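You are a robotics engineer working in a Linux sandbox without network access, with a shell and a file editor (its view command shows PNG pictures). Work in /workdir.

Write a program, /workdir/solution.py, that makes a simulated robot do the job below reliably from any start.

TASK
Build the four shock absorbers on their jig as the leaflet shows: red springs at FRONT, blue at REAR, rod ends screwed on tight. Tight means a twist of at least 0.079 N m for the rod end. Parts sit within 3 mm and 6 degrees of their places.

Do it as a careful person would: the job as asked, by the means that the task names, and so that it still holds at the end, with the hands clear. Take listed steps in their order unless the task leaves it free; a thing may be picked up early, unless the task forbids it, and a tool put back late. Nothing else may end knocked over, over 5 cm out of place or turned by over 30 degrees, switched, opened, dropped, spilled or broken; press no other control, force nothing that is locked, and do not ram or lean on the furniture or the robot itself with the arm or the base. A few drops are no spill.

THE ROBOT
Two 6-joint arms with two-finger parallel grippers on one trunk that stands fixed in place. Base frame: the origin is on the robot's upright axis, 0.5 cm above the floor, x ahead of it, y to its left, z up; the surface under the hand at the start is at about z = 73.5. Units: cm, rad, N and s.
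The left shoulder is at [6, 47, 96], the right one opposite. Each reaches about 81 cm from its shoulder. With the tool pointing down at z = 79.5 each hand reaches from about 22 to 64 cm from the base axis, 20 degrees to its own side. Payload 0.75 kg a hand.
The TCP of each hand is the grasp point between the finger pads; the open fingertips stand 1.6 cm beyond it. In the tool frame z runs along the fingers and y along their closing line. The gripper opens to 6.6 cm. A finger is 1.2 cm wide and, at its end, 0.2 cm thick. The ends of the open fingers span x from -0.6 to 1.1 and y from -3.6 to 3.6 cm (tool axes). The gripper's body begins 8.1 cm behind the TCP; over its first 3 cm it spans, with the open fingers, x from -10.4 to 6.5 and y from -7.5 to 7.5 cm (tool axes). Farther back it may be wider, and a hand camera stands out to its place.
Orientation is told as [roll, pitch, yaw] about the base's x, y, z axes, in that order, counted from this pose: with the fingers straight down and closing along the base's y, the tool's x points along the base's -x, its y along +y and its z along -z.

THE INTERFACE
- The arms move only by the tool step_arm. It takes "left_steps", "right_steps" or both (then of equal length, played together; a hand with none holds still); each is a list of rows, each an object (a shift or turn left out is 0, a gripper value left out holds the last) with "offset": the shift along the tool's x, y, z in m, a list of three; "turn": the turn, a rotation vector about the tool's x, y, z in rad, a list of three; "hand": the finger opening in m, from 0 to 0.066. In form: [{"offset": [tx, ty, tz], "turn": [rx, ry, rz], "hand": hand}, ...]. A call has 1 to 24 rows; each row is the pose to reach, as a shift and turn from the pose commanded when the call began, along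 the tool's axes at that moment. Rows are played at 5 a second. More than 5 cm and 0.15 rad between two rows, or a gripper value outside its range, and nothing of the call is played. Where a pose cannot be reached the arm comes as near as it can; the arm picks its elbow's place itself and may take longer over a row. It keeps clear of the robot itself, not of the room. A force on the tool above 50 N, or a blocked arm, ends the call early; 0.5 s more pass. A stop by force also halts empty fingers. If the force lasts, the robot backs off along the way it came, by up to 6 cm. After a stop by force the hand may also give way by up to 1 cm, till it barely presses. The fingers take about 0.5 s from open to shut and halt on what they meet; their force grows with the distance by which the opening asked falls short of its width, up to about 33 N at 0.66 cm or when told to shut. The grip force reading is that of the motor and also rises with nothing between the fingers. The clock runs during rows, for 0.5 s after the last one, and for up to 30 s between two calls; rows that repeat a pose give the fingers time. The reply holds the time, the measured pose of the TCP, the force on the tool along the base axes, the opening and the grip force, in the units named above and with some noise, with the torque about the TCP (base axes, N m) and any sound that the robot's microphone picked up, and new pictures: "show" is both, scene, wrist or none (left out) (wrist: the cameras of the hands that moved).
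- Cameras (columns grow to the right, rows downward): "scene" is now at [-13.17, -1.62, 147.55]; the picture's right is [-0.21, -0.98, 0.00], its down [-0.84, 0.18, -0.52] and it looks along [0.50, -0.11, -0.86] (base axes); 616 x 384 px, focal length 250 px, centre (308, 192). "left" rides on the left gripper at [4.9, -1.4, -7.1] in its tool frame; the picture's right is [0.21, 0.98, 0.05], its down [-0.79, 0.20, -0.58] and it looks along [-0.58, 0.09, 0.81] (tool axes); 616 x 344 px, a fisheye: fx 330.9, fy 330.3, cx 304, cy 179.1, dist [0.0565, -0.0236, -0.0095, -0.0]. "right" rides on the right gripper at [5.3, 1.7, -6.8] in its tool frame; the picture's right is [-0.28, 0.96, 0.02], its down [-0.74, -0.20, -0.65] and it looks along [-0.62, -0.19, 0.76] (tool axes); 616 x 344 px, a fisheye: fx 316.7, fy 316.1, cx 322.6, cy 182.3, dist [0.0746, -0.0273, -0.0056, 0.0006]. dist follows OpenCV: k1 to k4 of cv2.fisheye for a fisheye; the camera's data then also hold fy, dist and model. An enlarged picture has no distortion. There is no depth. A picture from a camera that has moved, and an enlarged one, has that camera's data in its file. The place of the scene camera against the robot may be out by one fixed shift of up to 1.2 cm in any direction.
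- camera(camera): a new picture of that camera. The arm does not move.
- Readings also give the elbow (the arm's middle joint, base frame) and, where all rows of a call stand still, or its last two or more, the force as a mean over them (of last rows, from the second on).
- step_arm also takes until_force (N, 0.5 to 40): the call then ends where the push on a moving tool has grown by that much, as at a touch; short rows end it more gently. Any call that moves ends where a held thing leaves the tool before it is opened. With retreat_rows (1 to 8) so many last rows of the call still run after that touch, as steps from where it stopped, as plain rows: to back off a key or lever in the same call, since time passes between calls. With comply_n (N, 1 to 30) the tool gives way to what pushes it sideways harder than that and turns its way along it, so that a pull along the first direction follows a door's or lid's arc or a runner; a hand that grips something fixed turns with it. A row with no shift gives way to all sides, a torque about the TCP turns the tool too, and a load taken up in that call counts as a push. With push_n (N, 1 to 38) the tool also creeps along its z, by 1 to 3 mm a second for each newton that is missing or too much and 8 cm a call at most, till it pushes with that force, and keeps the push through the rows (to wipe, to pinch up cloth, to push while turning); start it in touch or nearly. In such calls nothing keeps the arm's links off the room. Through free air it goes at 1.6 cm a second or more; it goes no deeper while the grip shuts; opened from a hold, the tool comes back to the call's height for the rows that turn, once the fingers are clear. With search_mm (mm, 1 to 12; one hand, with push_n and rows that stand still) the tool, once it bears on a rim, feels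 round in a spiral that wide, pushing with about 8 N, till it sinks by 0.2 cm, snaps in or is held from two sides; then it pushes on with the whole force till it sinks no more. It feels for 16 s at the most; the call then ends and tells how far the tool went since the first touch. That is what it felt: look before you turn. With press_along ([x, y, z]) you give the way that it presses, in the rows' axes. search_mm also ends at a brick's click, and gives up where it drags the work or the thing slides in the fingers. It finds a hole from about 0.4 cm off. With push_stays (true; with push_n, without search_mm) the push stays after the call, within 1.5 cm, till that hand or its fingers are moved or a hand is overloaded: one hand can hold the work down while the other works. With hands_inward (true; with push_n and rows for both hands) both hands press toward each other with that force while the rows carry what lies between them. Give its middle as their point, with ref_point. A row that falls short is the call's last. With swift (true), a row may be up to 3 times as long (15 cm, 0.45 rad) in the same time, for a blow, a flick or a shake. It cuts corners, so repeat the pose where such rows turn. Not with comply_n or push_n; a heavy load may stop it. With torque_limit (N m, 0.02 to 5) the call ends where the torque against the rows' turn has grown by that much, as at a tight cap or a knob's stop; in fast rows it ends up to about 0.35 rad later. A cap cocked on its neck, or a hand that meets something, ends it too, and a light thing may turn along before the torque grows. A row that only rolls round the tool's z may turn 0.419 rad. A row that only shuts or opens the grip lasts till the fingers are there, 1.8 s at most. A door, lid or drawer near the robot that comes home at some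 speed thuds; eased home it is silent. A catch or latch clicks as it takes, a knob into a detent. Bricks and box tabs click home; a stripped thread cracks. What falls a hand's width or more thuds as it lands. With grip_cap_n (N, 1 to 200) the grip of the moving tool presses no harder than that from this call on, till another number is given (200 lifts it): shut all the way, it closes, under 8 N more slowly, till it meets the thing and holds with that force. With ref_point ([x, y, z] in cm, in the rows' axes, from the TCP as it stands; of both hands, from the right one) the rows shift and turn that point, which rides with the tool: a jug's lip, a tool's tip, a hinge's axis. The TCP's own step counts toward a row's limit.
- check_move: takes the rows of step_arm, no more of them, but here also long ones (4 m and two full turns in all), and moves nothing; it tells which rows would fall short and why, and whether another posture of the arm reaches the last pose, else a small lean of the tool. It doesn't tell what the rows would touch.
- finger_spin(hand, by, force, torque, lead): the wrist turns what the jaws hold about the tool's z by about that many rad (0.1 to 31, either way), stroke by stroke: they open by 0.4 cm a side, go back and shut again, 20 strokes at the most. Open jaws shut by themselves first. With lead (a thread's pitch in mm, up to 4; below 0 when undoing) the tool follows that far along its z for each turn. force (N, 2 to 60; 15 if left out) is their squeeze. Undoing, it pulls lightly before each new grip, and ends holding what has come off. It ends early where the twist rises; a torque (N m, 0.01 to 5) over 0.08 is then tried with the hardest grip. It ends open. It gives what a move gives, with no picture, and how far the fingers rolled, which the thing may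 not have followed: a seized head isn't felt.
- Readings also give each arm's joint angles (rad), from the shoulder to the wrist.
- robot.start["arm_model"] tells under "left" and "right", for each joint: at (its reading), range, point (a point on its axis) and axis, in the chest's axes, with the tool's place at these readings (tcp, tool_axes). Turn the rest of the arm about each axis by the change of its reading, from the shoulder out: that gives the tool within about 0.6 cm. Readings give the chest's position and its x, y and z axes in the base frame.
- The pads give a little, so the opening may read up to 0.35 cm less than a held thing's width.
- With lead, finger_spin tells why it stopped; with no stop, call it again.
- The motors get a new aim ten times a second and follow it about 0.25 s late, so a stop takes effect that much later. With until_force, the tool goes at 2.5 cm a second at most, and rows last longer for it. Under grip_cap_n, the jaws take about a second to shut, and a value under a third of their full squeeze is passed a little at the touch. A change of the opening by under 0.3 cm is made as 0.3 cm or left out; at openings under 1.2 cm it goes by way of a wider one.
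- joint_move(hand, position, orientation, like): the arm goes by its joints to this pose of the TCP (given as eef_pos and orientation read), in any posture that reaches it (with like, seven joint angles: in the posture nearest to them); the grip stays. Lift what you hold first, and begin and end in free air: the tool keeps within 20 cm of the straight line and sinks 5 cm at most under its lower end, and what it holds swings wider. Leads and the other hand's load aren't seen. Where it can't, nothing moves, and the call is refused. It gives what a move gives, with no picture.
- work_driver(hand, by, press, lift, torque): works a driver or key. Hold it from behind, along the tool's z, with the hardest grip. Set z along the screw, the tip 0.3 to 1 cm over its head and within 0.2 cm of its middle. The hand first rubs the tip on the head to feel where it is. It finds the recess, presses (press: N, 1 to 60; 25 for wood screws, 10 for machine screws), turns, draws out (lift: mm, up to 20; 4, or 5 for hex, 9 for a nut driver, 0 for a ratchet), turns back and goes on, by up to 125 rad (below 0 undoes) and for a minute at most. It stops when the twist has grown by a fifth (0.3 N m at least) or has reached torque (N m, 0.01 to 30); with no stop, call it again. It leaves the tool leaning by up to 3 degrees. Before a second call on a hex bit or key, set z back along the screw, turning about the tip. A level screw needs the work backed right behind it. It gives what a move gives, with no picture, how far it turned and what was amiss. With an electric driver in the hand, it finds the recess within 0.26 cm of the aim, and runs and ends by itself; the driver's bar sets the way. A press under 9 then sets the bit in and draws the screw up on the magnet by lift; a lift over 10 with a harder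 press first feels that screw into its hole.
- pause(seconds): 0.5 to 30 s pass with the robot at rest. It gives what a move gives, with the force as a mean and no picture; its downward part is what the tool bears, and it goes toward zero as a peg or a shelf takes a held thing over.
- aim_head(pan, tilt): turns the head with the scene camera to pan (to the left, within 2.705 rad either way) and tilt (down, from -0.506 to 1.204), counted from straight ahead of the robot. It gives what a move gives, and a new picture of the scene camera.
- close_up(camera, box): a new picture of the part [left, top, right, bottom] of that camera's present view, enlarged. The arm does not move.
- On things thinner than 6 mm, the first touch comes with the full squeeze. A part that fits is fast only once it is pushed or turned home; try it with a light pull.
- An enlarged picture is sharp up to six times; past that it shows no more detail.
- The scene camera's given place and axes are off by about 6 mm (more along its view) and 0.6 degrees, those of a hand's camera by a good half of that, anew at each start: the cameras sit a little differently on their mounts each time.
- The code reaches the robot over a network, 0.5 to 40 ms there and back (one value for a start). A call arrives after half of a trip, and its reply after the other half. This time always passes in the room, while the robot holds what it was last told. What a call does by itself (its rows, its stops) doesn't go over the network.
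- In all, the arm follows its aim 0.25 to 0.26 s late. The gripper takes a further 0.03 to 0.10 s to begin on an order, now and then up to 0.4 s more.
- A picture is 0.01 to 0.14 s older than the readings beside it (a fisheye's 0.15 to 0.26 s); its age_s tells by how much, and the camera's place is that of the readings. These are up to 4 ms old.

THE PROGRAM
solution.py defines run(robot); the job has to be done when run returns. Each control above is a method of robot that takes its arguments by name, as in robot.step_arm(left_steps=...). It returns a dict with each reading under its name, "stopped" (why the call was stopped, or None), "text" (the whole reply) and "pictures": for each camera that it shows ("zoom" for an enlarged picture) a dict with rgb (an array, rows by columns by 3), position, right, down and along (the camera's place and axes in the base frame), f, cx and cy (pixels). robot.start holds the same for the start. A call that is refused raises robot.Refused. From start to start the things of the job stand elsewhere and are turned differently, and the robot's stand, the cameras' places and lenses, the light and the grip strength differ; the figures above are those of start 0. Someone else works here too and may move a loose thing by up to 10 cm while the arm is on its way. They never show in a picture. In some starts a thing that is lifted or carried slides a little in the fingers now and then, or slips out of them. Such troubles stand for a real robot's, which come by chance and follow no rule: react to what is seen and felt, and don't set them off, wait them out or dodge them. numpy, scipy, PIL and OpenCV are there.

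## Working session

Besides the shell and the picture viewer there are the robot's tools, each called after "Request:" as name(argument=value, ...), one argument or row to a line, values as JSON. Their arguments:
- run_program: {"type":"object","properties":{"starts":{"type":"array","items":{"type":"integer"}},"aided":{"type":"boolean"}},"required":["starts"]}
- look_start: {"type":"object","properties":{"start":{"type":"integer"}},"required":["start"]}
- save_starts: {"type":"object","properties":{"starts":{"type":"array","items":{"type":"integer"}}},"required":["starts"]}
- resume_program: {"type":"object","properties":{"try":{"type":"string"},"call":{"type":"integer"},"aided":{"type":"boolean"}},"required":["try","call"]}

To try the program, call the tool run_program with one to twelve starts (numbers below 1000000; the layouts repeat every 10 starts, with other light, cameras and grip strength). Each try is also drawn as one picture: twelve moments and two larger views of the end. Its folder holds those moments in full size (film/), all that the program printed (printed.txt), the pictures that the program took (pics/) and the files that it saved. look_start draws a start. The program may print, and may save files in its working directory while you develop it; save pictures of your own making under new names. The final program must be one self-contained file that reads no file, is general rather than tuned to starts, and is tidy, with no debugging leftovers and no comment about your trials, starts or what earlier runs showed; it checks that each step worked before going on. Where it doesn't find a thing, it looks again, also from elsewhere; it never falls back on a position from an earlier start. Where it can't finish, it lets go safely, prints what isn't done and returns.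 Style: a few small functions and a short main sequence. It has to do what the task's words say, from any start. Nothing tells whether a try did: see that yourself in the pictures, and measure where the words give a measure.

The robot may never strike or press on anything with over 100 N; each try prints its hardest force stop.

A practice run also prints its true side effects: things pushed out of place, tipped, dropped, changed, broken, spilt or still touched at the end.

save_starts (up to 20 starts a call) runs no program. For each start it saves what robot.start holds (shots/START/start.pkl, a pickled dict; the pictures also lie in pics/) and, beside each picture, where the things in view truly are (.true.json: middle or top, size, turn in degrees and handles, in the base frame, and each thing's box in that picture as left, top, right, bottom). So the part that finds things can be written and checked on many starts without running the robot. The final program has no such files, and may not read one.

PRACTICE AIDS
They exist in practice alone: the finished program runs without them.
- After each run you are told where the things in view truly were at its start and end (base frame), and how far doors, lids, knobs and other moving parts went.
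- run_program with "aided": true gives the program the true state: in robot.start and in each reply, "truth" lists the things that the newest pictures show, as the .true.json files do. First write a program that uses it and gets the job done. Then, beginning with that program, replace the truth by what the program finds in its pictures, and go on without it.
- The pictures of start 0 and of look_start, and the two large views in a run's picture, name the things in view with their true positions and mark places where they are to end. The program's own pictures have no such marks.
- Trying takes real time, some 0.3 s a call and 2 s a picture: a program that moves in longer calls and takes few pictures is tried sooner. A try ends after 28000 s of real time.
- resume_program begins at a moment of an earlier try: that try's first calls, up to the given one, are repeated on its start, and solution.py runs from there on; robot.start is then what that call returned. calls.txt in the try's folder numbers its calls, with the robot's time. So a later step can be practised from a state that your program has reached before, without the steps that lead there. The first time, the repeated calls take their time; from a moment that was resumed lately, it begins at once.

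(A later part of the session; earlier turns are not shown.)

```bash
cd /workdir && ls src && cat src/78_fitting.py src/80_job.py
```

```text
10_geometry.py
20_shapes.py
30_vision.py
40_arm.py
50_calibration.py
55_survey.py
60_bench.py
70_grasps.py
75_handling.py
78_fitting.py
80_job.py
# ---------------------------------------------------------------- fitting parts

# Heights above the jig's plate: where each part's foot comes to sit, and where it has to be steered in.
ROD_TIP = 10.7
SEAT_HEIGHTS = {DAMPER: 0.1, COLLAR: 2.3, RED_SPRING: 3.2, BLUE_SPRING: 3.2, CUP: 8.7, ROD_END: 9.85}
MOUTH_HEIGHTS = {DAMPER: SOCKET_HEIGHT, COLLAR: 7.1, RED_SPRING: 7.1, BLUE_SPRING: 7.1, CUP: ROD_TIP, ROD_END: ROD_TIP}
# How far a part may be left to slide down the damper by itself.
SLIDES = dict.fromkeys(COUNTS, (0,)) | {COLLAR: (0.6, 3.2), RED_SPRING: (0, 1.5), BLUE_SPRING: (0, 1.5)}
FIRST_TURN, ROD_PINCH = 1.3, 9.8
# A damper may jump when its collar is let go. So the other hand pinches its rod, or else the fingers point
# straight down and the gripper's body, which begins this far behind the TCP, covers the rod.
PALM = 8.1


def seat_of(bench, shape, socket, height=None):
    place = SOCKET_PLACES[socket] + (SEAT_HEIGHTS[shape] if height is None else height) * UP
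    return Thing(shape, bench.jig.pose @ pose(place * bench.scale, rot_z(np.pi / 2)), bench.scale)


def way_down(seat, tool, slide=0):
    """The tool poses from above the socket to the one at the seat, and on till the hand is clear."""
    top = (SOCKET_HEIGHT if seat.shape is DAMPER else ROD_TIP) + 1.5
    rises = (np.array([top, MOUTH_HEIGHTS[seat.shape]]) - SEAT_HEIGHTS[seat.shape]) * seat.scale
    tools = [raised(tool, rise) for rise in (*rises, slide)]
    if seat.shape is ROD_END:
        tools += [moved(tool, turn=-share * FIRST_TURN * UP, about=seat.middle) for share in (0.33, 0.67, 1)]
    return [*tools, backed(tools[-1], 4)]


def rod_of(bench, socket):
    return Thing(ROD, bench.stacks[socket][0].pose, bench.scale)


def rod_pinches(bench, arm, socket):
    """Costs and postures with which the hand can pinch the rod of the damper in the socket, the best first."""
    rod = rod_of(bench, socket)
    room = bench.room(arm, opening(rod), bench.things(bench.stacks[socket]))
    tools = [hand_at(rod, *angles, ROD_PINCH) for angles in grid(np.arange(48) * np.pi / 24, [-0.75, 0.6, 0.8, 1, 1.2])]
    return cheaper_than(1, [(strain(arm, room, [backed(tool, 6), tool]) / 3, arm.inverse(tool)) for tool in tools])


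def covers_rod(bench, tool):
    return tilt(tool) > np.pi - 0.25 and backed(tool, PALM)[2, 3] < bench.jig.point(ROD_TIP)[2] + 3.4


def plan_steadying(bench, arm, tool, pinches):
    """The cost of letting go of a collar in that pose, and the posture of the other hand if it is to pinch the rod."""
    best = 1.2 + 0.5 * abs(tool[:, 1] @ bench.jig.pose[:, 1]) + 4 * norm(tool[:2, 2]) if covers_rod(bench, tool) else 8, None
    postures = [arm.inverse(frame) for frame in (tool, backed(tool, 4))]
    room = bench.room(bench.other(arm), 2, [ROBOT_DECK, *(arm.body(q, 4) for q in postures if q is not None)])
    for cost, posture in pinches:
        if 2 * cost + 0.1 < best[0]:
            best = least([best, (2 * cost + 1.5 * penalty(room(posture, 0.2)), posture)])
    return best


def fit_cost(bench, arm, seat, socket):
    """A function that tells the cost of fitting a part with the tool in a pose at the seat, and the best slide."""
    room = bench.room(arm, opening(seat), bench.things())
    pinches = rod_pinches(bench, bench.other(arm), socket) if seat.shape is COLLAR else []

    def cost_of(tool):
        best = np.inf, 0
        for slide in SLIDES[seat.shape]:
            cost = strain(arm, room, way_down(seat, tool, slide)) + 0.2 * slide
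            if seat.shape is COLLAR and cost < best[0]:
                cost += plan_steadying(bench, arm, raised(tool, slide), pinches)[0]
            best = least([best, (cost, slide)])
        return best
    return cost_of


def seat_wishes(bench, shape, socket):
    """By arm and height, the cost of fitting a part to the socket in each grasp."""
    seat, wishes = seat_of(bench, shape, socket), {}
    for arm, height in itertools.product(bench.arms, PINCHES[shape]):
        cost_of, costs = fit_cost(bench, arm, seat, socket), hand_costs(seat)
        costs += np.inf if shape is ROD_END and height < 1 else 0.4 * (height > 5)
        for i, j in np.argwhere(costs < np.inf):
            costs[i, j] += cost_of(hand_at(seat, AZIMUTHS[i], LEANS[j], height))[0]
        wishes[arm, height] = np.minimum(costs, np.roll(costs, 12, 0)) if shape is DAMPER else costs.min(0)
    return wishes


def plan_fit(bench, arm, socket):
    """The cost, the seat and the slide for fitting the held part, at a turn that has good ones on both sides."""
    seat = seat_of(bench, arm.load.shape, socket)
    cost_of = fit_cost(bench, arm, seat, socket)
    seats = [seat.at(spun(seat.pose, turn)) for turn in ((0, np.pi) if seat.shape is DAMPER else AZIMUTHS)]
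    costs, slides = np.transpose([cost_of(carrying(arm, seat.pose)) for seat in seats])
    costs += sum(0.01 * np.roll(np.minimum(costs, WORST), step) for step in range(-4, 5))
    return least(zip(costs, seats, slides))


def sight_stack(bench, view, stack, point, shift, hand):
    """How the stack seems moved in a view, from about that shift on, and how well it shows."""
    landmark = stack[-1] if len(stack) > 2 else (stack or [bench.jig])[0]
    around = [thing.shifted(shift) for thing in stack if thing is not landmark]
    seen, share = view.seek(landmark.shifted(shift), 0.6, hand + around, sigma=[0.2] * 3 + [0.002] * 3, centre=point)
    change = seen.pose @ inv(landmark.pose)
    if len(stack) == 3:  # a spring has play round the damper
        damper = stack[0].at(change @ stack[0].pose)
        seen, _ = view.find(damper, 0.15, [*hand, seen], sigma=[0.05, 0.05, 0.01] + [0.002] * 3, centre=point)
        change = seen.pose @ inv(stack[0].pose)
    return change, share


def find_miss(bench, arm, socket, height, guess):
    """How far the held part's foot is from the socket's axis at that height, and how many hand cameras see both."""
    check_grip(arm)
    shape, stack, other = arm.load.shape, bench.stacks[socket], bench.other(arm)
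    point, mouth = (seat_of(bench, shape, socket, level).point(0) for level in (height, MOUTH_HEIGHTS[shape]))
    miss, weights, seen = arm.held.point(0) - guess, np.eye(3) / 0.3 ** 2, 0
    for camera in (other, arm):
        error, top = arm.held.point(0) - miss - point, arm.held.point(min(shape.height, 3))
        radius = max(norm(top - mouth - error) / 2 + 1.2, 3.6 if stack else 5)
        view = camera.look((mouth + error + top) / 2 - error * (camera is other), radius)
        if camera is other:
            held, share, fingers = watch_load(view, arm, -error, [other.fingers, *stack])
            miss = arm.held.point(0) - guess
        else:
            held, share, fingers = *find_held(view, arm.held, 0.3, [arm.fingers], share < CLEARLY), arm.fingers
        change, shown = sight_stack(bench, view, stack, point, error * (camera is arm), [held, fingers, camera.fingers])
        print("   ", camera.side[0], held.point(0) - apply(change, point), round(share, 2), round(shown, 2), np.degrees(held.pose[:2, 2]).round(), end="")  # dev
        if min(share, shown) > FAIRLY:
            ray = unit(point - camera.camera[:3, 3])
            across = unit(np.cross(ray, UP))
            axes = np.array([across / 0.01, np.cross(ray, across) / (0.06 if camera is arm else 0.02), ray / 0.12])
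            weight = min(share, shown) ** 2 * axes.T @ axes
            weights, seen = weights + weight, seen + 1
            miss = miss + np.linalg.solve(weights, weight @ (held.point(0) - apply(change, point) - miss))
            if camera is arm:
                arm.hold(held)
    print("  =>", miss, "err", arm.held.point(0) - miss - point, SPY.n)  # dev
    return miss, seen


def follow_in_reach(arm, tools):
    """Plays the poses of a path in contact that the arm can reach, unless these are too few."""
    posture, path = arm.posture, []
    for tool in tools:
        if (reached := arm.inverse(tool, posture)) is not None:
            posture, path = reached, [*path, tool]
    arm.follow(path if len(path) > len(tools) / 2 else tools, free=False)


def wiggle(arm, tool, radius, twist=0.0, about=None):
    """Rubs the hand round in a spiral that closes in on the pose."""
    spiral = [moved(tool, share * radius * rot_z(15 * share)[:, 0], twist * np.sin(9 * share) * UP, about)
              for share in np.linspace(1, 0.05, 19)]
    follow_in_reach(arm, [*spiral, tool])


def steer_in(bench, arm, socket, mouth):
    """Lowers the held part onto its mouth, lifting and aiming again until it goes in. Returns the mouth's pose."""
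    shape, drift = arm.load.shape, np.zeros(3)
    height, depth = MOUTH_HEIGHTS[shape], 0.35 if shape is ROD_END else 0.65
    aimed, blind = False, 0
    for count in range(20):
        if aimed:
            goal = carrying(arm, moved(mouth, -drift - (depth + 0.2) * UP))
            arm.slide(goal, 0.25, free=False)
            lag = (arm.held.pose - mouth)[:3, 3]
            print("  peck", lag)  # dev
            if lag[2] > -0.6 * depth:
                drift[:2] += 0.5 * np.clip(lag[:2], -0.15, 0.15)
                wiggle(arm, goal, 0.25, 0.1 * (shape is DAMPER), mouth[:3, 3])
                print("  wiggle", (arm.held.pose - mouth)[:3, 3])  # dev
        else:
            arm.settle(carrying(arm, raised(mouth, 0.3)), 0.1, 3)
            if shape is DAMPER and count % 6 > 3:
                sight_eye(arm, bench.other(arm))
        miss, cameras = find_miss(bench, arm, socket, height, mouth[:3, 3])
        shift, beside = (arm.held.pose - mouth)[:3, 3] - miss, norm(miss[:2]) > 0.28 * cameras
        if miss[2] < -0.6 * depth and not beside and cameras > (height == ROD_TIP and count < 10):
            return moved(mouth, shift * (1, 1, aimed))
        aimed, blind = not aimed and norm(miss[:2]) < 0.15 and cameras > 0, 0 if cameras else blind + 1
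        if blind > 2:
            raise Setback(f"the {shape.name} does not show over its place")
        if miss[2] > 0 or beside:
            mouth = moved(mouth, shift)
    raise Setback(f"the {shape.name} does not go in")


def bring(bench, arm, socket, seat):
    """Brings the held part over the socket and steers it in, with the other hand's camera watching from the side."""
    shape, other, path = seat.shape, bench.other(arm), way_down(seat, carrying(arm, seat.pose))
    mouth, top = (path[1] @ arm.load.pose)[:3, 3], SOCKET_HEIGHT if shape is DAMPER else ROD_TIP
    bench.go(arm, raised(path[0], 1))
    side = path[0][:3, 1] * np.sign(path[0][:3, 1] @ (other.shoulder - mouth))
    postures = [q for q in (arm.inverse(tool, arm.posture) for tool in (*path[1:3], backed(path[2], 4))) if q is not None]
    bench.watch(other, mouth, (heading(side), 0.3 if shape is DAMPER else 0.15, 22), postures + [arm.posture])
    inspect_load(arm)
    if shape is DAMPER:
        sight_eye(arm, other)
    tip = raised(seat.pose, (top - SEAT_HEIGHTS[shape]) * bench.scale)
    for _ in range(3):
        arm.slide(carrying(arm, raised(tip, 1.5)))
        miss, _ = find_miss(bench, arm, socket, top, tip[:3, 3])
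        tip = pose(arm.held.point(0) - miss, tip[:3, :3])
        if norm(miss - 1.5 * UP) < 0.7:
            break
    if MOUTH_HEIGHTS[shape] < top:
        arm.slide(carrying(arm, raised(tip, 0.3)))
    return steer_in(bench, arm, socket, raised(tip, (MOUTH_HEIGHTS[shape] - top) * bench.scale))


def sight_seat(bench, camera, socket):
    """The last part that was let go over the socket, wherever it is on the socket's axis, and how well it shows."""
    hands, (*stack, seat) = [arm.fingers for arm in bench.arms], bench.stacks[socket]
    free = ROD_TIP - SEAT_HEIGHTS[seat.shape]
    view = camera.look(seat.point(free / 2), 3 + 0.4 * free)
    shift = view.offset([seat, *(stack[-2:] or [bench.jig])], 1.5, hands)
    change, _ = sight_stack(bench, view, stack, seat.point(0), shift, [seat.shifted(shift), *hands])
    others, part = hands + [thing.at(change @ thing.pose) for thing in stack], seat.at(change @ seat.pose)
    turns = grid(span(0.4, 0.2), span(0.4, 0.2), [0]) / seat.shape.height if seat.shape is not ROD_END else np.outer(AZIMUTHS[:12], UP)
    shifts = grid(span(0.2, 0.1), span(0.2, 0.1), np.arange(-0.2, min(free, 6), 0.1))
    guesses = best_first(view.best_shift(part.at(moved(part.pose, turn=turn)), shifts, 3, others) for turn in turns)
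    fits = [view.fit(guess, others, 6, [0.1] * 3 + [0.02, 0.02, 0.1]) for guess, _ in guesses[:4]]
    fits = [(guess, share - 0.1) for guess, share in fits] + [view.find(part, 0.5, others, sigma=[0.1] * 3 + [0.02] * 3)]
    found, share = best_first(fits)[0]
    rec("seat", view=pack(view), thing=pt(part), found=pt(found), share=share, cam=camera.side, others=[pt(t) for t in others])  # dev
    ray = found.middle - view.camera[:3, 3]
    found = found.shifted(ray * (ray[:2] @ (part.middle - found.middle)[:2]) / (ray[:2] @ ray[:2]))
    found = found.at(inv(change) @ found.pose)
    print("seat", part.shape.name, socket, found.middle - seat.middle, round(share, 2), round(fits[-1][1], 2), SPY.n)  # dev
    return found, share


def seated(seat, found, share, rise=0.0):
    miss = found.middle - seat.middle
    return share > FAIRLY and norm(miss[:2]) < 0.5 and -0.3 < miss[2] < rise + 0.2


def check_seat(bench, camera, socket, rise=0.0):
    seat = bench.stacks[socket][-1]
    if not seated(seat, *sight_seat(bench, camera, socket), rise):
        raise Setback(f"the {seat.shape.name} does not show in its seat")


def turn_about(arm, tool, axis, end, step):
    """Swings the hand round a vertical axis, to an angle counted clockwise from the tool pose."""
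    start = -rotvec(arm.tool @ inv(tool))[2]
    angles = np.linspace(start, end, int(abs(end - start) / step) + 2)[1:]
    follow_in_reach(arm, [moved(tool, turn=-angle * UP, about=axis) for angle in angles])


def steady(bench, arm, socket, tool, tip):
    """Keeps the damper, whose tip is at that height, from jumping. Returns whether the other hand does so."""
    other, rod = bench.other(arm), rod_of(bench, socket)
    cost, posture = plan_steadying(bench, arm, arm.tool, rod_pinches(bench, other, socket))
    print("steady", round(cost, 2), posture)  # dev
    if posture is not None:
        other.open(opening(rod))
        found = come_up(bench, other, rod, other.forward(posture), [arm.fingers])
        other.grip(0, grip_cap_n=12)
        print("  pinch", found.middle - rod.middle, other.width, SPY.n)  # dev
    elif covers_rod(bench, tool):
        arm.grip(0, grip_cap_n=2)
        with contextlib.suppress(Setback):  # the move ends if the fingers slip from the collar onto the damper
            arm.slide(raised(tool, tip - backed(tool, PALM)[2, 3] - 0.2), 0.25, free=False)
        print("  cover", backed(arm.tool, PALM)[2, 3] - tip, (arm.tool - tool)[:3, 3], SPY.n)  # dev
    return posture is not None


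def fit(bench, arm, socket, seat, slide):
< truncated lines 279-329 >
...ool, axis, steps, limit):
    """Gives the gripped rod end a quarter turn. Returns early, with True, if it twists back harder than the limit."""
    width = arm.width
    for angle in np.linspace(0, STROKE, steps + 1)[1:]:
        try:
            turn_about(arm, tool, axis, angle, 0.3)
        except Setback:
            if arm.width > width - 0.2:  # else the fingers have only slipped from the narrow sides to the faces
                raise
        if arm.twist > limit and arm.width > width - 0.05:
            return True
    return width < 0.8 and arm.width > width + 0.25


def tighten(bench, socket):
    """Screws the rod end down until its twist is felt or forces the fingers open."""
    cup, part = bench.stacks[socket][-2:]
    arm, start = plan_strokes(bench, part)
    bench.tried_grasps.append(start)
    bench.park(bench.other(arm))
    arm.open(opening(part))
    change = come_up(bench, arm, cup, raised(start, THREAD_LENGTH), [part]).pose @ inv(cup.pose)
    start, axis = change @ start, apply(change, part.middle)
    turn_about(arm, raised(start, THREAD_LENGTH), axis, STROKE, 0.3)
    free_twists, slips = [arm.twist], 0
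    for count in range(36):
        tool = raised(start, max(THREAD_LENGTH - PITCH * count / 4, 0) - 0.05)
        turn_about(arm, tool, axis, 0, 0.38)
        arm.grip(0, grip_cap_n=SCREWING_SQUEEZE + 5 * slips)
        width = arm.width
        if width < SHUT:
            raise Setback("the rod end is not on its rod")
        tight = stroke(arm, tool, axis, 8 if slips else 1, np.median(free_twists) + 2.3 * TIGHT)
        print("(%.2f %.2f %.2f)" % (width, arm.width, arm.twist), end=" ")  # dev
        if tight:
            print("tight", count, SPY.n)  # dev
            leave(arm, part)
            check_seat(bench, arm, socket)
            return bench.tight.append(part)
        slips = slips + 1 if abs(arm.width - width) > 0.05 else 0
        free_twists += [] if slips else [arm.twist]
        arm.grip(opening(part))
    raise Setback("the rod end does not get tight")


# ---------------------------------------------------------------- the job

def overview(bench):
    """Looks over the table with the arms out of the way."""
    for arm in bench.arms:
        bench.park(arm)
    survey(bench, bench.head.panorama(WORK_AREA))


def look_around(bench, shape):
    """Looks for a missing part with the hand cameras, which see behind what hides it from the head."""
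    found, last_seen = [], [part.point(0) for part in bench.doubted if part.shape is shape][-2:]
    for place in *last_seen, bench.jig.middle + (9, 0, 0), *grid([60, 43, 26], [0, -20, 20, -45, 38], [bench.table]):
        arm = min(bench.arms, key=lambda arm: norm(arm.shoulder - place))
        with contextlib.suppress(Setback):
            bench.park(bench.other(arm))
            bench.watch(arm, place, (heading(arm.shoulder - place), 0.9, 36), [bench.other(arm).posture])
            colours = Colours(arm.look(place, 17))
            found += search(bench, colours, shape, USUAL_RESTS[shape]) + search(bench, colours, shape, FALLEN_RESTS[shape])
            print("around", place, [(p.middle, round(dict(found)[p], 2)) for p in distinct(found, bench.parts(), 0)[:2]], SPY.n)  # dev
        if distinct(found, bench.parts(), LEAST_SCORES[shape] + 0.15):
            break
    adopt(bench, shape, found)


def set_up(robot):
    """Finds the jig and calibrates the arms on it, with the head turned another way at each try."""
    arms = [Arm(robot, side) for side in ("left", "right")]
    for pan in (-0.1, -0.35, 0.15):
        try:
            for arm in arms:
                arm.jump(parked(arm))
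            head = Head(robot, pan)
            return Bench(arms, head, calibrate(arms, head, find_jig(head.panorama(WORK_AREA))))
        except Setback as setback:
            print(f"Setback: {setback}")
    return None


def handy(bench, shape):
    """Wishes for a grasp that only has to let the part be put down, best upright, or be passed on."""
    def wish(height):
        if shape is DAMPER:
            return np.abs(LEANS - 0.8) if height > 5 else 6.0 * (LEANS < 1)
        if shape is ROD_END and height < 1:
            return np.where(np.abs(LEANS) > 1.4, 3.0, 8.0)
        return 3.0 * (np.abs(LEANS - 0.05) > 0.9 + 0.05 * height)
    return {(arm, height): wish(height) for arm in bench.arms for height in PINCHES[shape]}


def free_rod_end(bench, parts):
    """Takes a rod end that has no room beside it by its two ends and lays it on a free spot."""
    for part, turn in itertools.product(parts, (0, np.pi)):
        lying = part.seen_as(LYING_ROD_END, inv(spun(ON_ITS_FACE, turn)))
        _, arm, _, grasp = plan_fetch(bench, [lying], handy(bench, lying.shape), bench.things([part, bench.clutter]))
        if arm and tilt(lying.pose) <= np.pi / 2:
            bench.loose.remove(part)
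            pick(bench, arm, lying, grasp)
            return set_aside(bench, arm)


def plan_take(bench, shape, wishes):
    """The arm, the loose part of this shape and the grasp that best meet the wishes."""
    for part in bench.loose_parts(shape):
        if shape is ROD_END and part not in bench.examined:
            examine(bench, part)
    cost, *plan = plan_fetch(bench, bench.loose_parts(shape), wishes)
    if cost == np.inf:  # what seems to lie next to a part may be its shadow
        cost, *plan = plan_fetch(bench, bench.loose_parts(shape), wishes, bench.things([bench.clutter]))
    print("fetch", shape.name, round(cost, 2))  # dev
    return plan


def fetch(bench, shape, wishes):
    """Picks up the part that best meets the wishes and returns the arm. A damper's eye is hidden until then."""
    if shape is DAMPER:
        wishes = {key: wish.mean(0) for key, wish in wishes.items()}
    arm, part, grasp = plan_take(bench, shape, wishes)
    if arm is None and shape is ROD_END:
        free_rod_end(bench, bench.loose_parts(shape))
        arm, part, grasp = plan_take(bench, shape, wishes)
    if arm is None:
        bench.doubted += bench.loose_parts(shape)
        raise Setback(f"no {shape.name} can be picked up")
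    pick(bench, arm, part, grasp)
    if shape is DAMPER:
        read_eye(bench, arm)
    return arm


def bring_forward(bench):
    """Moves the parts that the standing shock absorbers would put out of reach to free spots before the jig."""
    built = [seat_of(bench, shape, socket) for shape in (DAMPER, RED_SPRING, ROD_END) for socket in range(4)]
    for part in [part for part in bench.loose if part.shape is not DAMPER]:
        wishes = handy(bench, part.shape)
        later, unbuilt = (plan_fetch(bench, [part], wishes, bench.things(bench.parts()) + more)[0] for more in (built, []))
        if later > unbuilt + 1.5:
            part = examine(bench, part) if part.shape is ROD_END and part not in bench.examined else part
            cost, arm, _, grasp = plan_fetch(bench, [part] if part in bench.loose else [], wishes)
            print("forward", part.shape.name, part.middle, np.array([later, unbuilt, cost]))  # dev
            if cost + 1.5 < later:
                pick(bench, arm, part, grasp)
                frame = plan_station(bench, arm, wishes)[1]
                set_aside(bench, arm) if frame is None else put_down(bench, arm, frame)


def pass_on(bench, arm, wishes, onward, enough):
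    """Stands the held part on the table, hands it over or lays it down, so that it can be grasped better."""
    cost, frame = (np.inf, None) if arm.load.shape is DAMPER else plan_station(bench, arm, wishes)
    if cost > enough + WORST:
        direct, tool, grasp = plan_hand_over(bench, arm, onward)
        print("  hand over", round(direct, 2))  # dev
        if arm.load.shape is ROD_END:
            lying, place = plan_station(bench, arm, onward, FLAT)
            print("  lay", round(lying, 2), "stand", round(cost, 2))  # dev
            cost, frame = least([(cost, frame), (lying, place)])
        if direct < min(cost, enough + 3 * WORST):
            return hand_over(bench, arm, tool, grasp)
    if frame is None:
        raise Setback(f"the {arm.load.shape.name} cannot be passed on")
    return put_down(bench, arm, frame)


def get_ready(bench, shape, socket, regrasp):
    """Gets a part into a hand in such a way that it can be fitted. Returns the arm and the plan."""
    wishes = seat_wishes(bench, shape, socket)
    enough = min(wish.min() for wish in wishes.values()) + 1
    onward = {key: np.minimum(wishes[key], enough + 1 + detour) for key, detour in handy(bench, shape).items()}
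    for passes in range(6):
        arm = next((arm for arm in bench.arms if arm.load), None) or fetch(bench, shape, onward)
        cost, *plan = plan_fit(bench, arm, socket)
        print("  plan", arm.side, socket, round(cost, 2), round(enough, 2))  # dev
        if cost < enough + WORST * (shape is not DAMPER) + passes and (passes or not regrasp):
            return arm, plan
        pass_on(bench, arm, wishes, onward, enough)
    raise Setback(f"no hand gets hold of the {shape.name} so that it can be fitted")


def withdraw(bench, arm):
    """Takes the hand away from what it was working on."""
    arm.rest()
    if arm.width < SHUT:
        arm.load = None
    if arm.load:
        rise = max(headroom(bench, arm.held), bench.table + 3.5 - arm.held.balls[:, 2].min())
        return arm.slide(raised(arm.tool, rise), free=False) if rise > 0.8 else None
    if arm.squeezing:
        arm.grip(arm.width + 1)
    room = bench.room_now(arm)
    for back, rise in ((4, 0), (3, 2), (0, 4), (2, 0), (0, 2)) if room(arm.posture, 1) < 1 else ():
        goal = raised(backed(arm.tool, back), rise)
        posture = arm.inverse(goal, arm.posture)
        if posture is not None and room(posture) > room(arm.posture):
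            return arm.slide(goal, free=False)


def sight_top(bench, socket):
    """The top part of a stack and how well it shows, from a second place if it is not seated as seen from the first."""
    seat = bench.stacks[socket][-1]
    arms = sorted((arm for arm in bench.arms if not arm.load), key=lambda arm: norm(arm.shoulder - seat.middle))
    sights = []
    for arm, turn in zip(arms * 2, (0.7, 0.3)):
        bench.park(bench.other(arm))
        bench.watch(arm, seat.middle, (np.pi - turn * arm.outward, 0.3, 20), [bench.other(arm).posture])
        sights.append(sight_seat(bench, arm, socket))
        if seated(seat, *sights[-1], THREAD_LENGTH * (seat.shape is ROD_END)):
            return seat, sights[-1][1]
    return max(sights, key=lambda sight: sight[1], default=(seat, 0))


def review(bench, socket):
    """Strikes the parts off a stack that are not in their seats. Returns whether one is stuck above its seat."""
    for seat in bench.stacks[socket][::-1]:
        found, share = sight_top(bench, socket)
        if found is seat:
            break
        bench.stacks[socket].pop()
        if share > FAIRLY + 0.1:
            bench.loose.append(found)
            bench.examined.append(found)
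            return True
    bench.disturbed.discard(socket)
    return False


def has(bench, shape, socket):
    return any(part.shape is shape for part in bench.stacks[socket])


def find_parts(bench, shape, socket):
    """Finds out anew where the parts are. One that is nowhere else may be on this damper."""
    overview(bench)
    if not bench.loose_parts(shape):
        look_around(bench, shape)
    if not bench.loose_parts(shape):
        bench.doubted.clear()
        bench.stacks[socket].append(seat_of(bench, shape, socket))
        review(bench, socket)


def put_on(bench, shape, socket, attempt, search_anew):
    """One attempt at a step. After some failed ones, a part that is still in a hand is grasped afresh."""
    for arm in bench.arms:
        if arm.load and (arm.load.shape is not shape or attempt == 3 and shape is not DAMPER):
            set_aside(bench, arm)
    holding = any(arm.load for arm in bench.arms)
    if search_anew and not holding and not has(bench, shape, socket):
        find_parts(bench, shape, socket)
    if not has(bench, shape, socket):
        if shape is DAMPER and not holding and attempt < 3:
            bring_forward(bench)
        arm, plan = get_ready(bench, shape, socket, holding and attempt % 3 == 2)
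        mark(bench, f"ready {shape.name} {socket}")  # dev
        bench.disturbed.add(socket)
        fit(bench, arm, socket, *plan)
    if shape is ROD_END:
        mark(bench, f"screw {socket}")  # dev
        bench.disturbed.add(socket)
        tighten(bench, socket)
    bench.disturbed.discard(socket)


# The leaflet's steps. Sockets count from the FRONT end; the inner ones come first, while there is most room.
STEPS = [*itertools.product((DAMPER, COLLAR), (1, 2, 0, 3)), (RED_SPRING, 1), (RED_SPRING, 0), (BLUE_SPRING, 2),
         (BLUE_SPRING, 3), *itertools.product((CUP, ROD_END), (1, 2, 0, 3))]


def next_part(bench, socket):
    """What the shock absorber needs next, or None when it is finished."""
    done = [part.shape for part in bench.stacks[socket] if part.shape is not ROD_END or part in bench.tight]
    return next((shape for shape, place in STEPS if place == socket and shape not in done), None)


def persist(bench, shape, socket):
    """Tries a step until it is done or an earlier one turns out to be undone. Returns False on giving up."""
    for attempt in range(7):
        try:
            mark(bench, f"{shape.name} {socket} try {attempt}")  # dev
            for arm in bench.arms if attempt else ():
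                withdraw(bench, arm)
            stuck = socket in bench.disturbed and review(bench, socket)
            search_anew = not stuck and (attempt or socket == 1 or bench.missing(shape))
            if next_part(bench, socket) is shape:
                put_on(bench, shape, socket, attempt, search_anew)
            return True
        except Setback as setback:
            print(f"Setback: {setback}")
            print(traceback.format_exc())  # dev
    return False


def clear_hands(bench):
    """Puts down what a hand still holds and takes both arms away."""
    for arm in bench.arms * 2:
        try:
            withdraw(bench, arm)
            if arm.load:
                set_aside(bench, arm)
            bench.park(arm)
        except Setback as setback:
            print(f"Setback: {setback}")


def run(robot):
    bench = set_up(robot)
    if bench is None:
        print("Not done: nothing is built, as the jig was not found.")
        return
    REC.clear()  # dev
    failed = []
    for _ in range(2 * len(STEPS)):
        due = [step for step in STEPS if next_part(bench, step[1]) is step[0] and failed.count(step) < 2]
        if due and not persist(bench, *due[0]):
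            failed.append(due[0])
            clear_hands(bench)
    clear_hands(bench)
    for socket in range(len(SOCKET_PLACES)):
        if next_part(bench, socket):
            print(f"Not done: shock absorber {socket + 1} from the front, from its {next_part(bench, socket).name} on.")
```

```bash
cd /workdir && cat src/40_arm.py src/60_bench.py
```

```text
# ---------------------------------------------------------------- arms
# Postures count six joints so that the tool's axes are Rz Ry Ry Rz Ry Rz, with straight links.

JOINTS = [0, 1, 3, 4, 5, 6]
LEEWAY = np.array([0.15, 0.025, 0.15, 0.15, 0.15, 0.15])
STRAIGHTEST_ELBOW = 0.2
OPEN_WIDE, SHUT = 6.6, 0.1


class Arm:
    """An arm with its hand camera. Poses are true ones: the readings corrected by the calibration."""

    def __init__(self, robot, side):
        self.robot, self.side = robot, side
        model, self.lens = robot.start["arm_model"][side], robot.start["pictures"][side]
        shoulder, elbow, wrist = np.array(model["point"])[[1, 3, 5]]
        self.shoulder = shoulder + robot.start["chest position"]
        self.links = [norm(elbow - shoulder), norm(wrist - elbow), norm(model["tcp"] - wrist)]
        self.outward = np.sign(shoulder[1])
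        self.signs = np.array([-self.outward, 1, 1, -self.outward, 1, -self.outward])
        self.zeros = np.array([0, 0.196, -0.196, 0, 0, 0])
        self.low, self.high = np.array(model["range"])[JOINTS].T + self.zeros + np.outer([0.4, -0.4], LEEWAY)
        self.low[2] = STRAIGHTEST_ELBOW
        self.offsets, self.shift, self.trim = np.zeros(6), np.zeros(3), np.zeros((2, 6))
        self.note(robot.start)
        self.mount = inv(self.tool) @ camera_pose(self.lens)
        self.aim, self.load, self.squeezing = None, None, False

    def note(self, reply):
        """Takes over the readings of a reply."""
        self.reply, self.width = reply, reply[self.side + "_width"]
        angles = np.array(reply[self.side + "_joint angles"])[JOINTS] * self.signs + self.zeros
        axes = Rotation.from_euler("xyz", reply[self.side + "_orientation"]).as_matrix() @ FINGERS_DOWN
        finer = self.solutions(pose(reply[self.side + "_eef_pos"] + self.shift, axes))
        self.reading = next((q for q in finer if norm(q - angles) < 0.02), angles)

    @property
    def posture(self):
        return self.reading + self.offsets

    @property
    def tool(self):
        return self.forward(self.posture)

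    @property
    def fingers(self):
        return Thing(fingers_shape(self.width), self.tool, 1.0)

    @property
    def held(self):
        return self.load.at(self.tool @ self.load.pose)

    @property
    def camera(self):
        return self.tool @ self.mount

    @property
    def twist(self):
        return self.reply[self.side + "_ft_torque"][2]

    def hold(self, part):
        """Notes where the part in the fingers is."""
        self.load = part.at(inv(self.tool) @ part.pose)

    def elbow(self, q):
        return self.shoulder + self.shift + self.links[0] * rot_z(q[0]) @ rot_y(q[1]) @ UP

    def forward(self, q):
        forearm = rot_z(q[0]) @ rot_y(q[1] + q[2])
        axes = forearm @ rot_z(q[3]) @ rot_y(q[4]) @ rot_z(q[5])
        return pose(self.elbow(q) + self.links[1] * forearm[:, 2] + self.links[2] * axes[:, 2], axes)

    def solutions(self, tool):
        upper, lower, hand = self.links
        wrist = tool[:3, 3] - hand * tool[:3, 2] - self.shoulder - self.shift
        cosine = (wrist @ wrist - upper ** 2 - lower ** 2) / (2 * upper * lower)
        if abs(cosine) > 1:
            return []
        waist, bend = heading(wrist), np.arccos(cosine)
        lift = np.arctan2(norm(wrist[:2]), wrist[2]) - np.arctan2(lower * np.sin(bend), upper + lower * cosine)
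        rest = rot_y(-lift - bend) @ rot_z(-waist) @ tool[:3, :3]
        return [np.array([waist, lift, bend, heading(flip * rest[:, 2]), flip * tilt(rest),
                          np.arctan2(flip * rest[2, 1], -flip * rest[2, 0])]) for flip in (1, -1)]

    def inverse(self, tool, near=None):
        """The posture that reaches the pose, or None. With near, it continues that posture."""
        postures = [q for q in self.solutions(tool)
                    if np.all(q - self.offsets > self.low) and np.all(q - self.offsets < self.high)]
        if near is None:
            return min(postures, key=lambda q: abs(q[3]), default=None)
        return next((q for q in postures if np.abs(q - near).max() < 1.55), None)

    def limited(self, q):
        return np.clip(q, self.low + self.offsets, self.high + self.offsets)

    def balls(self, q, hand):
        """Balls round the forearm, the camera and the hand."""
        tool = self.forward(q)
        forearm = row_of_balls((*self.elbow(q), 5), (*apply(tool, -self.links[2] * UP), 4), 8)
        return np.vstack([placed(tool, np.vstack([hand, (*apply(self.mount, -0.6 * UP), 1.5)])), forearm])

    def body(self, q, width):
        """The arm as an obstacle."""
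        return obstacle(self.balls(q, fingers_shape(width).balls))

    def command(self, q, directions):
        """The motor angles at which the soft joints come to rest in the posture, coming in these directions."""
        hand = self.forward(q)[:3, 2]
        forearm, weight = rot_z(q[0]) @ rot_y(q[1] + q[2]), np.cross(UP, hand)
        lever = np.sin(q[1]) + 0.6 * np.sin(q[1] + q[2]) + 0.15 * hand @ rot_z(q[0])[:, 0]
        sag = [0, 4.5 + 17 * lever, 6, 11 * weight @ forearm[:, 2], 3 * weight @ forearm @ rot_z(q[3])[:, 1], 0]
        friction = np.array([2.0, 10 + 8.5 * abs(lever), 6.5, 2.3, 3, 2.2])
        trim = np.where(directions > 0, *self.trim) * np.abs(directions)
        return q - self.offsets + (directions * friction - sag) / 1000 + trim

    def jump(self, goal):
        """Goes straight through joint space, in legs so short that the robot takes no detour."""
        start = self.posture
        points = np.array([self.forward(q)[:3, 3] for q in np.linspace(start, goal, 9)])
        bulge = norm(points - np.linspace(points[0], points[-1], 9), axis=1).max()
        dip = points[[0, -1], 2].min() - points[:, 2].min()
        for q in np.linspace(start, goal, 2 + int(np.sqrt(max(bulge / 16, dip / 3))))[1:]:
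            self.move_joints(q)

    def move_joints(self, q, halvings=4):
        angles = self.command(q, np.clip((q - self.posture) / 0.02, -1, 1))
        aim = self.forward(angles)
        try:
            self.note(self.robot.joint_move(
                hand=self.side, position=(aim[:3, 3] - self.shift).tolist(),
                orientation=Rotation.from_matrix(aim[:3, :3] @ FINGERS_DOWN).as_euler("xyz").tolist(),
                like=np.insert((angles - self.zeros) * self.signs, 2, 0).tolist()))
        except self.robot.Refused as refusal:
            if halvings < 2: print("refused", self.side, self.posture, q, refusal)  # dev
            if not halvings:
                raise Setback(f"the {self.side} arm was refused: {refusal}") from None
            for leg in ((self.posture + q) / 2, q):
                self.move_joints(leg, halvings - 1)
        else:
            self.finish(aim)

    def finish(self, aim):
        """The commanded pose is known only after a call that ran through."""
        self.aim = None if self.reply["stopped"] or "out of reach" in self.reply["text"] else aim
        if self.reply["stopped"]:
            raise Setback(f"the {self.side} arm was stopped: {self.reply['stopped']}")

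    def play(self, rows, aim, **options):
        try:
            self.note(self.robot.step_arm(**{self.side + "_steps": rows}, **options))
        except self.robot.Refused as refusal:
            self.aim = None
            raise Setback(f"the {self.side} arm was refused: {refusal}") from None
        self.finish(aim)

    def follow(self, tools, free=True):
        """Plays a path of up to 20 poses. In free air, the miss at its end trims the friction model."""
        if self.aim is None:
            self.jump(self.posture)
        path = [self.posture]
        for tool in tools:
            path.append(self.inverse(tool, path[-1]))
            if path[-1] is None:
                raise Setback(f"the {self.side} arm cannot reach that far")
        steps = np.diff(path, axis=0)
        directions = np.sign(steps) * (np.abs(steps) * len(steps) > 0.001)
        aims = [self.forward(self.command(q, d)) for q, d in zip(path, [*directions, directions[-1]])]
        rows = [inv(self.aim) @ aim for aim in aims + aims[-1:]]
        rows = [{"offset": (row[:3, 3] / 100).tolist(), "turn": rotvec(row).tolist()} for row in rows]
        swift = any(norm(rotvec(b @ inv(a))) > 0.14 for a, b in zip([self.aim, *aims], aims))
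        self.play(rows, aims[-1], swift=swift)
        if free:
            miss = np.clip(path[-1] - self.posture, -0.008, 0.008) * [0.4, 0.6, 0.4, 0.1, 0.2, 0.1]
            self.trim = np.clip(self.trim + miss * [directions[-1] > 0, directions[-1] < 0], -0.012, 0.012)

    def slide(self, goal, step=1.0, free=True):
        """Goes along a straight line."""
        start = self.tool
        shift, turn = goal[:3, 3] - start[:3, 3], rotvec(goal @ inv(start))
        count = int(np.clip(max(norm(shift) / step, norm(turn) / 0.06) + 1.5, 1, 20))
        shares = np.sin(np.arange(1, count + 1) / count * np.pi / 2)
        self.follow([moved(start, share * shift, share * turn) for share in shares], free)

    def settle(self, goal, tolerance=0.12, tries=4):
        for _ in range(tries):
            self.slide(goal)
            if norm((goal - self.tool)[:3, 3]) < tolerance:
                break

    def rest(self):
        self.note(self.robot.pause(seconds=0.5))

    def grip(self, width, **options):
        self.squeezing = width == 0
        self.play([{"hand": width / 100}] * 2, self.aim, **options)

    def open(self, width):
        if abs(self.width - width) > 0.3:
            self.grip(width)

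    def look(self, point, radius):
        """An enlarged picture of the hand camera that shows so much round the point."""
        local = apply(inv(self.camera), point)
        angle = np.arctan2(norm(local[:2]), local[2])
        pixel = (self.lens["cx"], self.lens["cy"]) + self.lens["f"] * angle * unit(local[:2])
        size = np.clip(2 * self.lens["f"] * np.arctan(radius / norm(local)), 104, 336)
        reply = self.robot.close_up(camera=self.side, box=box_round(pixel, (size, size), self.lens))
        return View(reply["pictures"]["zoom"], self.camera)


class Head:
    """The scene camera, turned toward the table."""

    def __init__(self, robot, pan):
        self.robot = robot
        self.lens = robot.aim_head(pan=pan, tilt=0.85)["pictures"]["scene"]
        self.whole = View(self.lens, camera_pose(self.lens))

    def look(self, point, zoom=6.0):
        box = box_round(self.whole.project(point), self.whole.size / zoom, self.lens)
        return View(self.robot.close_up(camera="scene", box=box)["pictures"]["zoom"], self.whole.camera)

    def panorama(self, points):
        """One sharp picture that shows all the points, put together from enlarged ones."""
        width, height = self.whole.size
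        pixels = self.whole.project(points)
        cells = np.unique(pixels[self.whole.shows(pixels)] * 6 // self.whole.size, axis=0).astype(int)
        rgb = cv2.resize(self.lens["rgb"], None, fx=6, fy=6)
        for column, row in cells:
            box = np.array([column * width, row * height, (column + 1) * width, (row + 1) * height])
            tile = self.robot.close_up(camera="scene", box=(box / 6).tolist())["pictures"]["zoom"]
            place = rgb[box[1]:box[3], box[0]:box[2]]
            place[:] = np.clip(tile["rgb"] * np.median((place + 1.0) / (tile["rgb"] + 1.0), axis=(0, 1)), 0, 255)
        (left, top), (right, bottom) = cells.min(0) * self.whole.size, (cells.max(0) + 1) * self.whole.size
        return View({"rgb": rgb[top:bottom, left:right], "f": tile["f"], "cx": tile["cx"] + box[0] - left,
                     "cy": tile["cy"] + box[1] - top}, self.whole.camera)


# ---------------------------------------------------------------- the bench and free paths

ROBOT_DECK = obstacle([*row_of_balls((15, -70, 80.5, 3), (15, 70, 80.5, 3), 47),
                       *[(6, y, z, 8) for y in (47, -47) for z in (86, 95)]])


class Bench:
    """The robot and all that is known of the table before it."""

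    def __init__(self, arms, head, jig):
        self.arms, self.head, self.jig, self.scale = arms, head, jig, jig.scale
        self.table, self.top, self.clutter = jig.point(-PLATE_THICKNESS)[2], None, obstacle([])
        self.loose, self.examined, self.doubted, self.strips, self.fixtures = [], [], [], [], [ROBOT_DECK]
        self.stacks, self.tight, self.tried_grasps = [[] for _ in SOCKET_PLACES], [], []
        self.disturbed = set()

    def other(self, arm):
        return self.arms[arm is self.arms[0]]

    def parts(self, but=()):
        return [part for part in itertools.chain(self.loose, *self.stacks) if part not in but]

    def loose_parts(self, shape):
        return [part for part in self.loose if part.shape is shape]

    def things(self, but=()):
        things = self.jig, self.clutter, *self.strips, *self.fixtures, *self.parts()
        return [thing for thing in things if thing not in but]

    def missing(self, shape):
        return COUNTS[shape] - sum(part.shape is shape for part in self.parts() + [a.load for a in self.arms if a.load])

    def doubts(self, part):
        return sum(other.shape is part.shape and norm(other.middle - part.middle) < 1.5 for other in self.doubted)

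    def on_top(self, point):
        row, column = (int(2 * (x - axis[0]) + 0.5) for x, axis in zip(point, TABLE_MAP))
        return 0 <= row < self.top.shape[0] and 0 <= column < self.top.shape[1] and self.top[row, column]

    def floor(self, point):
        """The height of what a part rests on there."""
        for thing, height in (self.jig, PLATE_THICKNESS), *((strip, STRIP_HEIGHT) for strip in self.strips):
            if thing.contains(np.array([*point[:2], self.table + 0.3])):
                return self.table + height * self.scale
        return self.table

    def room(self, arm, width, things, load=None):
        """A function that tells how much of the wanted room the arm has in a posture. Fingertips need least."""
        obstacles, hand = np.vstack([thing.balls for thing in things]), fingers_shape(width).balls
        obstacles = obstacles[norm(obstacles[:, :3] - arm.shoulder, axis=1) < 88]
        if load is not None:
            hand = np.vstack([hand, load.balls])

        def clearance(q, extra=0.0):
            balls = arm.balls(q, hand)
            centres, radii = balls[:, :3], balls[:, 3]
            beside = (cdist(centres, obstacles[:, :3]) - obstacles[:, 3]).min(1)
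            below = centres[:, 2] - self.table + 0.5 * (radii < 0.7)
            return np.min((np.minimum(beside, below) - radii) / (extra + 0.35 + 0.5 * np.minimum(radii, 2)))
        return clearance

    def room_now(self, arm):
        other = self.other(arm)
        things = [*self.things(), other.body(other.posture, other.width), *([other.held] if other.load else [])]
        return self.room(arm, arm.width, things, arm.load)

    def travel(self, arm, goal):
        """Takes the arm to a posture, lifting it as far as the way needs."""
        room, ends = self.room_now(arm), np.array([arm.tool, arm.forward(goal)])[:, :3, 3]

        def lifted(q, angle):
            return arm.limited(q + angle * np.array([0, -1, 0, 0, np.cos(q[3]), 0]))

        def drawn_in(q, angle):
            return arm.limited(q + angle * np.array([0, -0.9, 1, 0, 0, 0]))

        def margin(route):
            postures = [q for a, b in zip(route, route[1:]) for q in np.linspace(a, b, int(20 * norm(b - a)) + 4)]
            distances = [norm(ends - arm.forward(q)[:3, 3], axis=1).min() for q in postures]
            return min(room(q, min(3.5, 0.2 * far)) for q, far in zip(postures[1:], distances[1:]))

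        lifts = sorted(itertools.product((0, 0.12, 0.25, 0.45), repeat=2), key=sum)
        vias = [[lifted(q, angle) for q, angle in zip((arm.posture, goal), angles) if angle] for angles in lifts]
        vias += [[drawn_in(arm.posture, first), lifted(drawn_in(goal, second), 0.2)]
                 for first, second in grid([0.3, 0.6, 1], [0, 0.5, 1])]
        vias += [[np.r_[parked(arm)[0] * share + q[0] * (1 - share), lifted(q, angle)[1:]] for q in (arm.posture, goal)]
                 for share, angle in grid([0.2, 0.5], [0.1, 0.3])]
        routes = []
        for via in vias:
            routes.append(([*via, goal], margin([arm.posture, *via, goal])))
            if routes[-1][1] >= min(1, room(goal)):
                break
        route, best = best_first(routes)[0]
        if best < 0.6: print("  narrow way", arm.side, round(best, 2), SPY.n)  # dev
        if best < min(room(arm.posture), 0):
            raise Setback(f"the {arm.side} arm finds no free way")
        for posture in route:
            arm.jump(posture)

    def park(self, arm):
        if norm(arm.posture - parked(arm)) > 0.1:
            self.travel(arm, parked(arm))

    def go(self, arm, tool):
        """Travels to a pose, sending the other arm away if it is idle and near."""
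        goal, other = arm.inverse(tool), self.other(arm)
        if goal is None:
            raise Setback(f"the {arm.side} arm cannot reach that far")
        way = np.vstack([arm.body(q, arm.width).balls for q in np.linspace(arm.posture, goal, 6)[1:]])
        if not other.squeezing and gap(way, other.body(other.posture, other.width).balls) < 7:
            self.park(other)
        self.travel(arm, goal)

    def watch(self, arm, point, wanted, postures):
        """Brings the hand camera as near as it can to a view (azimuth, elevation, distance) of the point,
        out of the way of the other arm in these postures."""
        other = self.other(arm)
        bodies = [other.body(q, other.width + 1.5) for q in postures]
        room = self.room(arm, OPEN_WIDE, self.things() + bodies)
        screens = np.vstack([thing.balls for thing in self.parts() + bodies[:1]])
        screens = screens[norm((screens[:, :3] - point)[:, :2], axis=1) > 3.5]
        changes = grid(span(3.1, 0.2), np.arange(0, 0.7, 0.15), np.arange(0, 41, 8))
        drawbacks = norm([np.tan(changes[:, 0]), 0.2 * changes[:, 0], 2 * changes[:, 1], 0.025 * changes[:, 2]], axis=0)
        for change in changes[np.argsort(drawbacks)]:
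            tool = viewpoint(arm, point, *(change + wanted))
            posture, ray = arm.inverse(tool), row_of_balls((*point, 1.4), (*(tool @ arm.mount)[:3, 3], 0.5), 20)
            if posture is not None and posture[2] > 0.55 and gap(ray, screens) > 0 and room(posture, 3) > 1:
                arm.open(OPEN_WIDE)
                self.travel(arm, posture)
                if np.min(drawbacks[np.all(changes == change, 1)]) > 1: print("  watch", change)  # dev
                return arm.rest()
        raise Setback(f"the {arm.side} camera gets no view")
```

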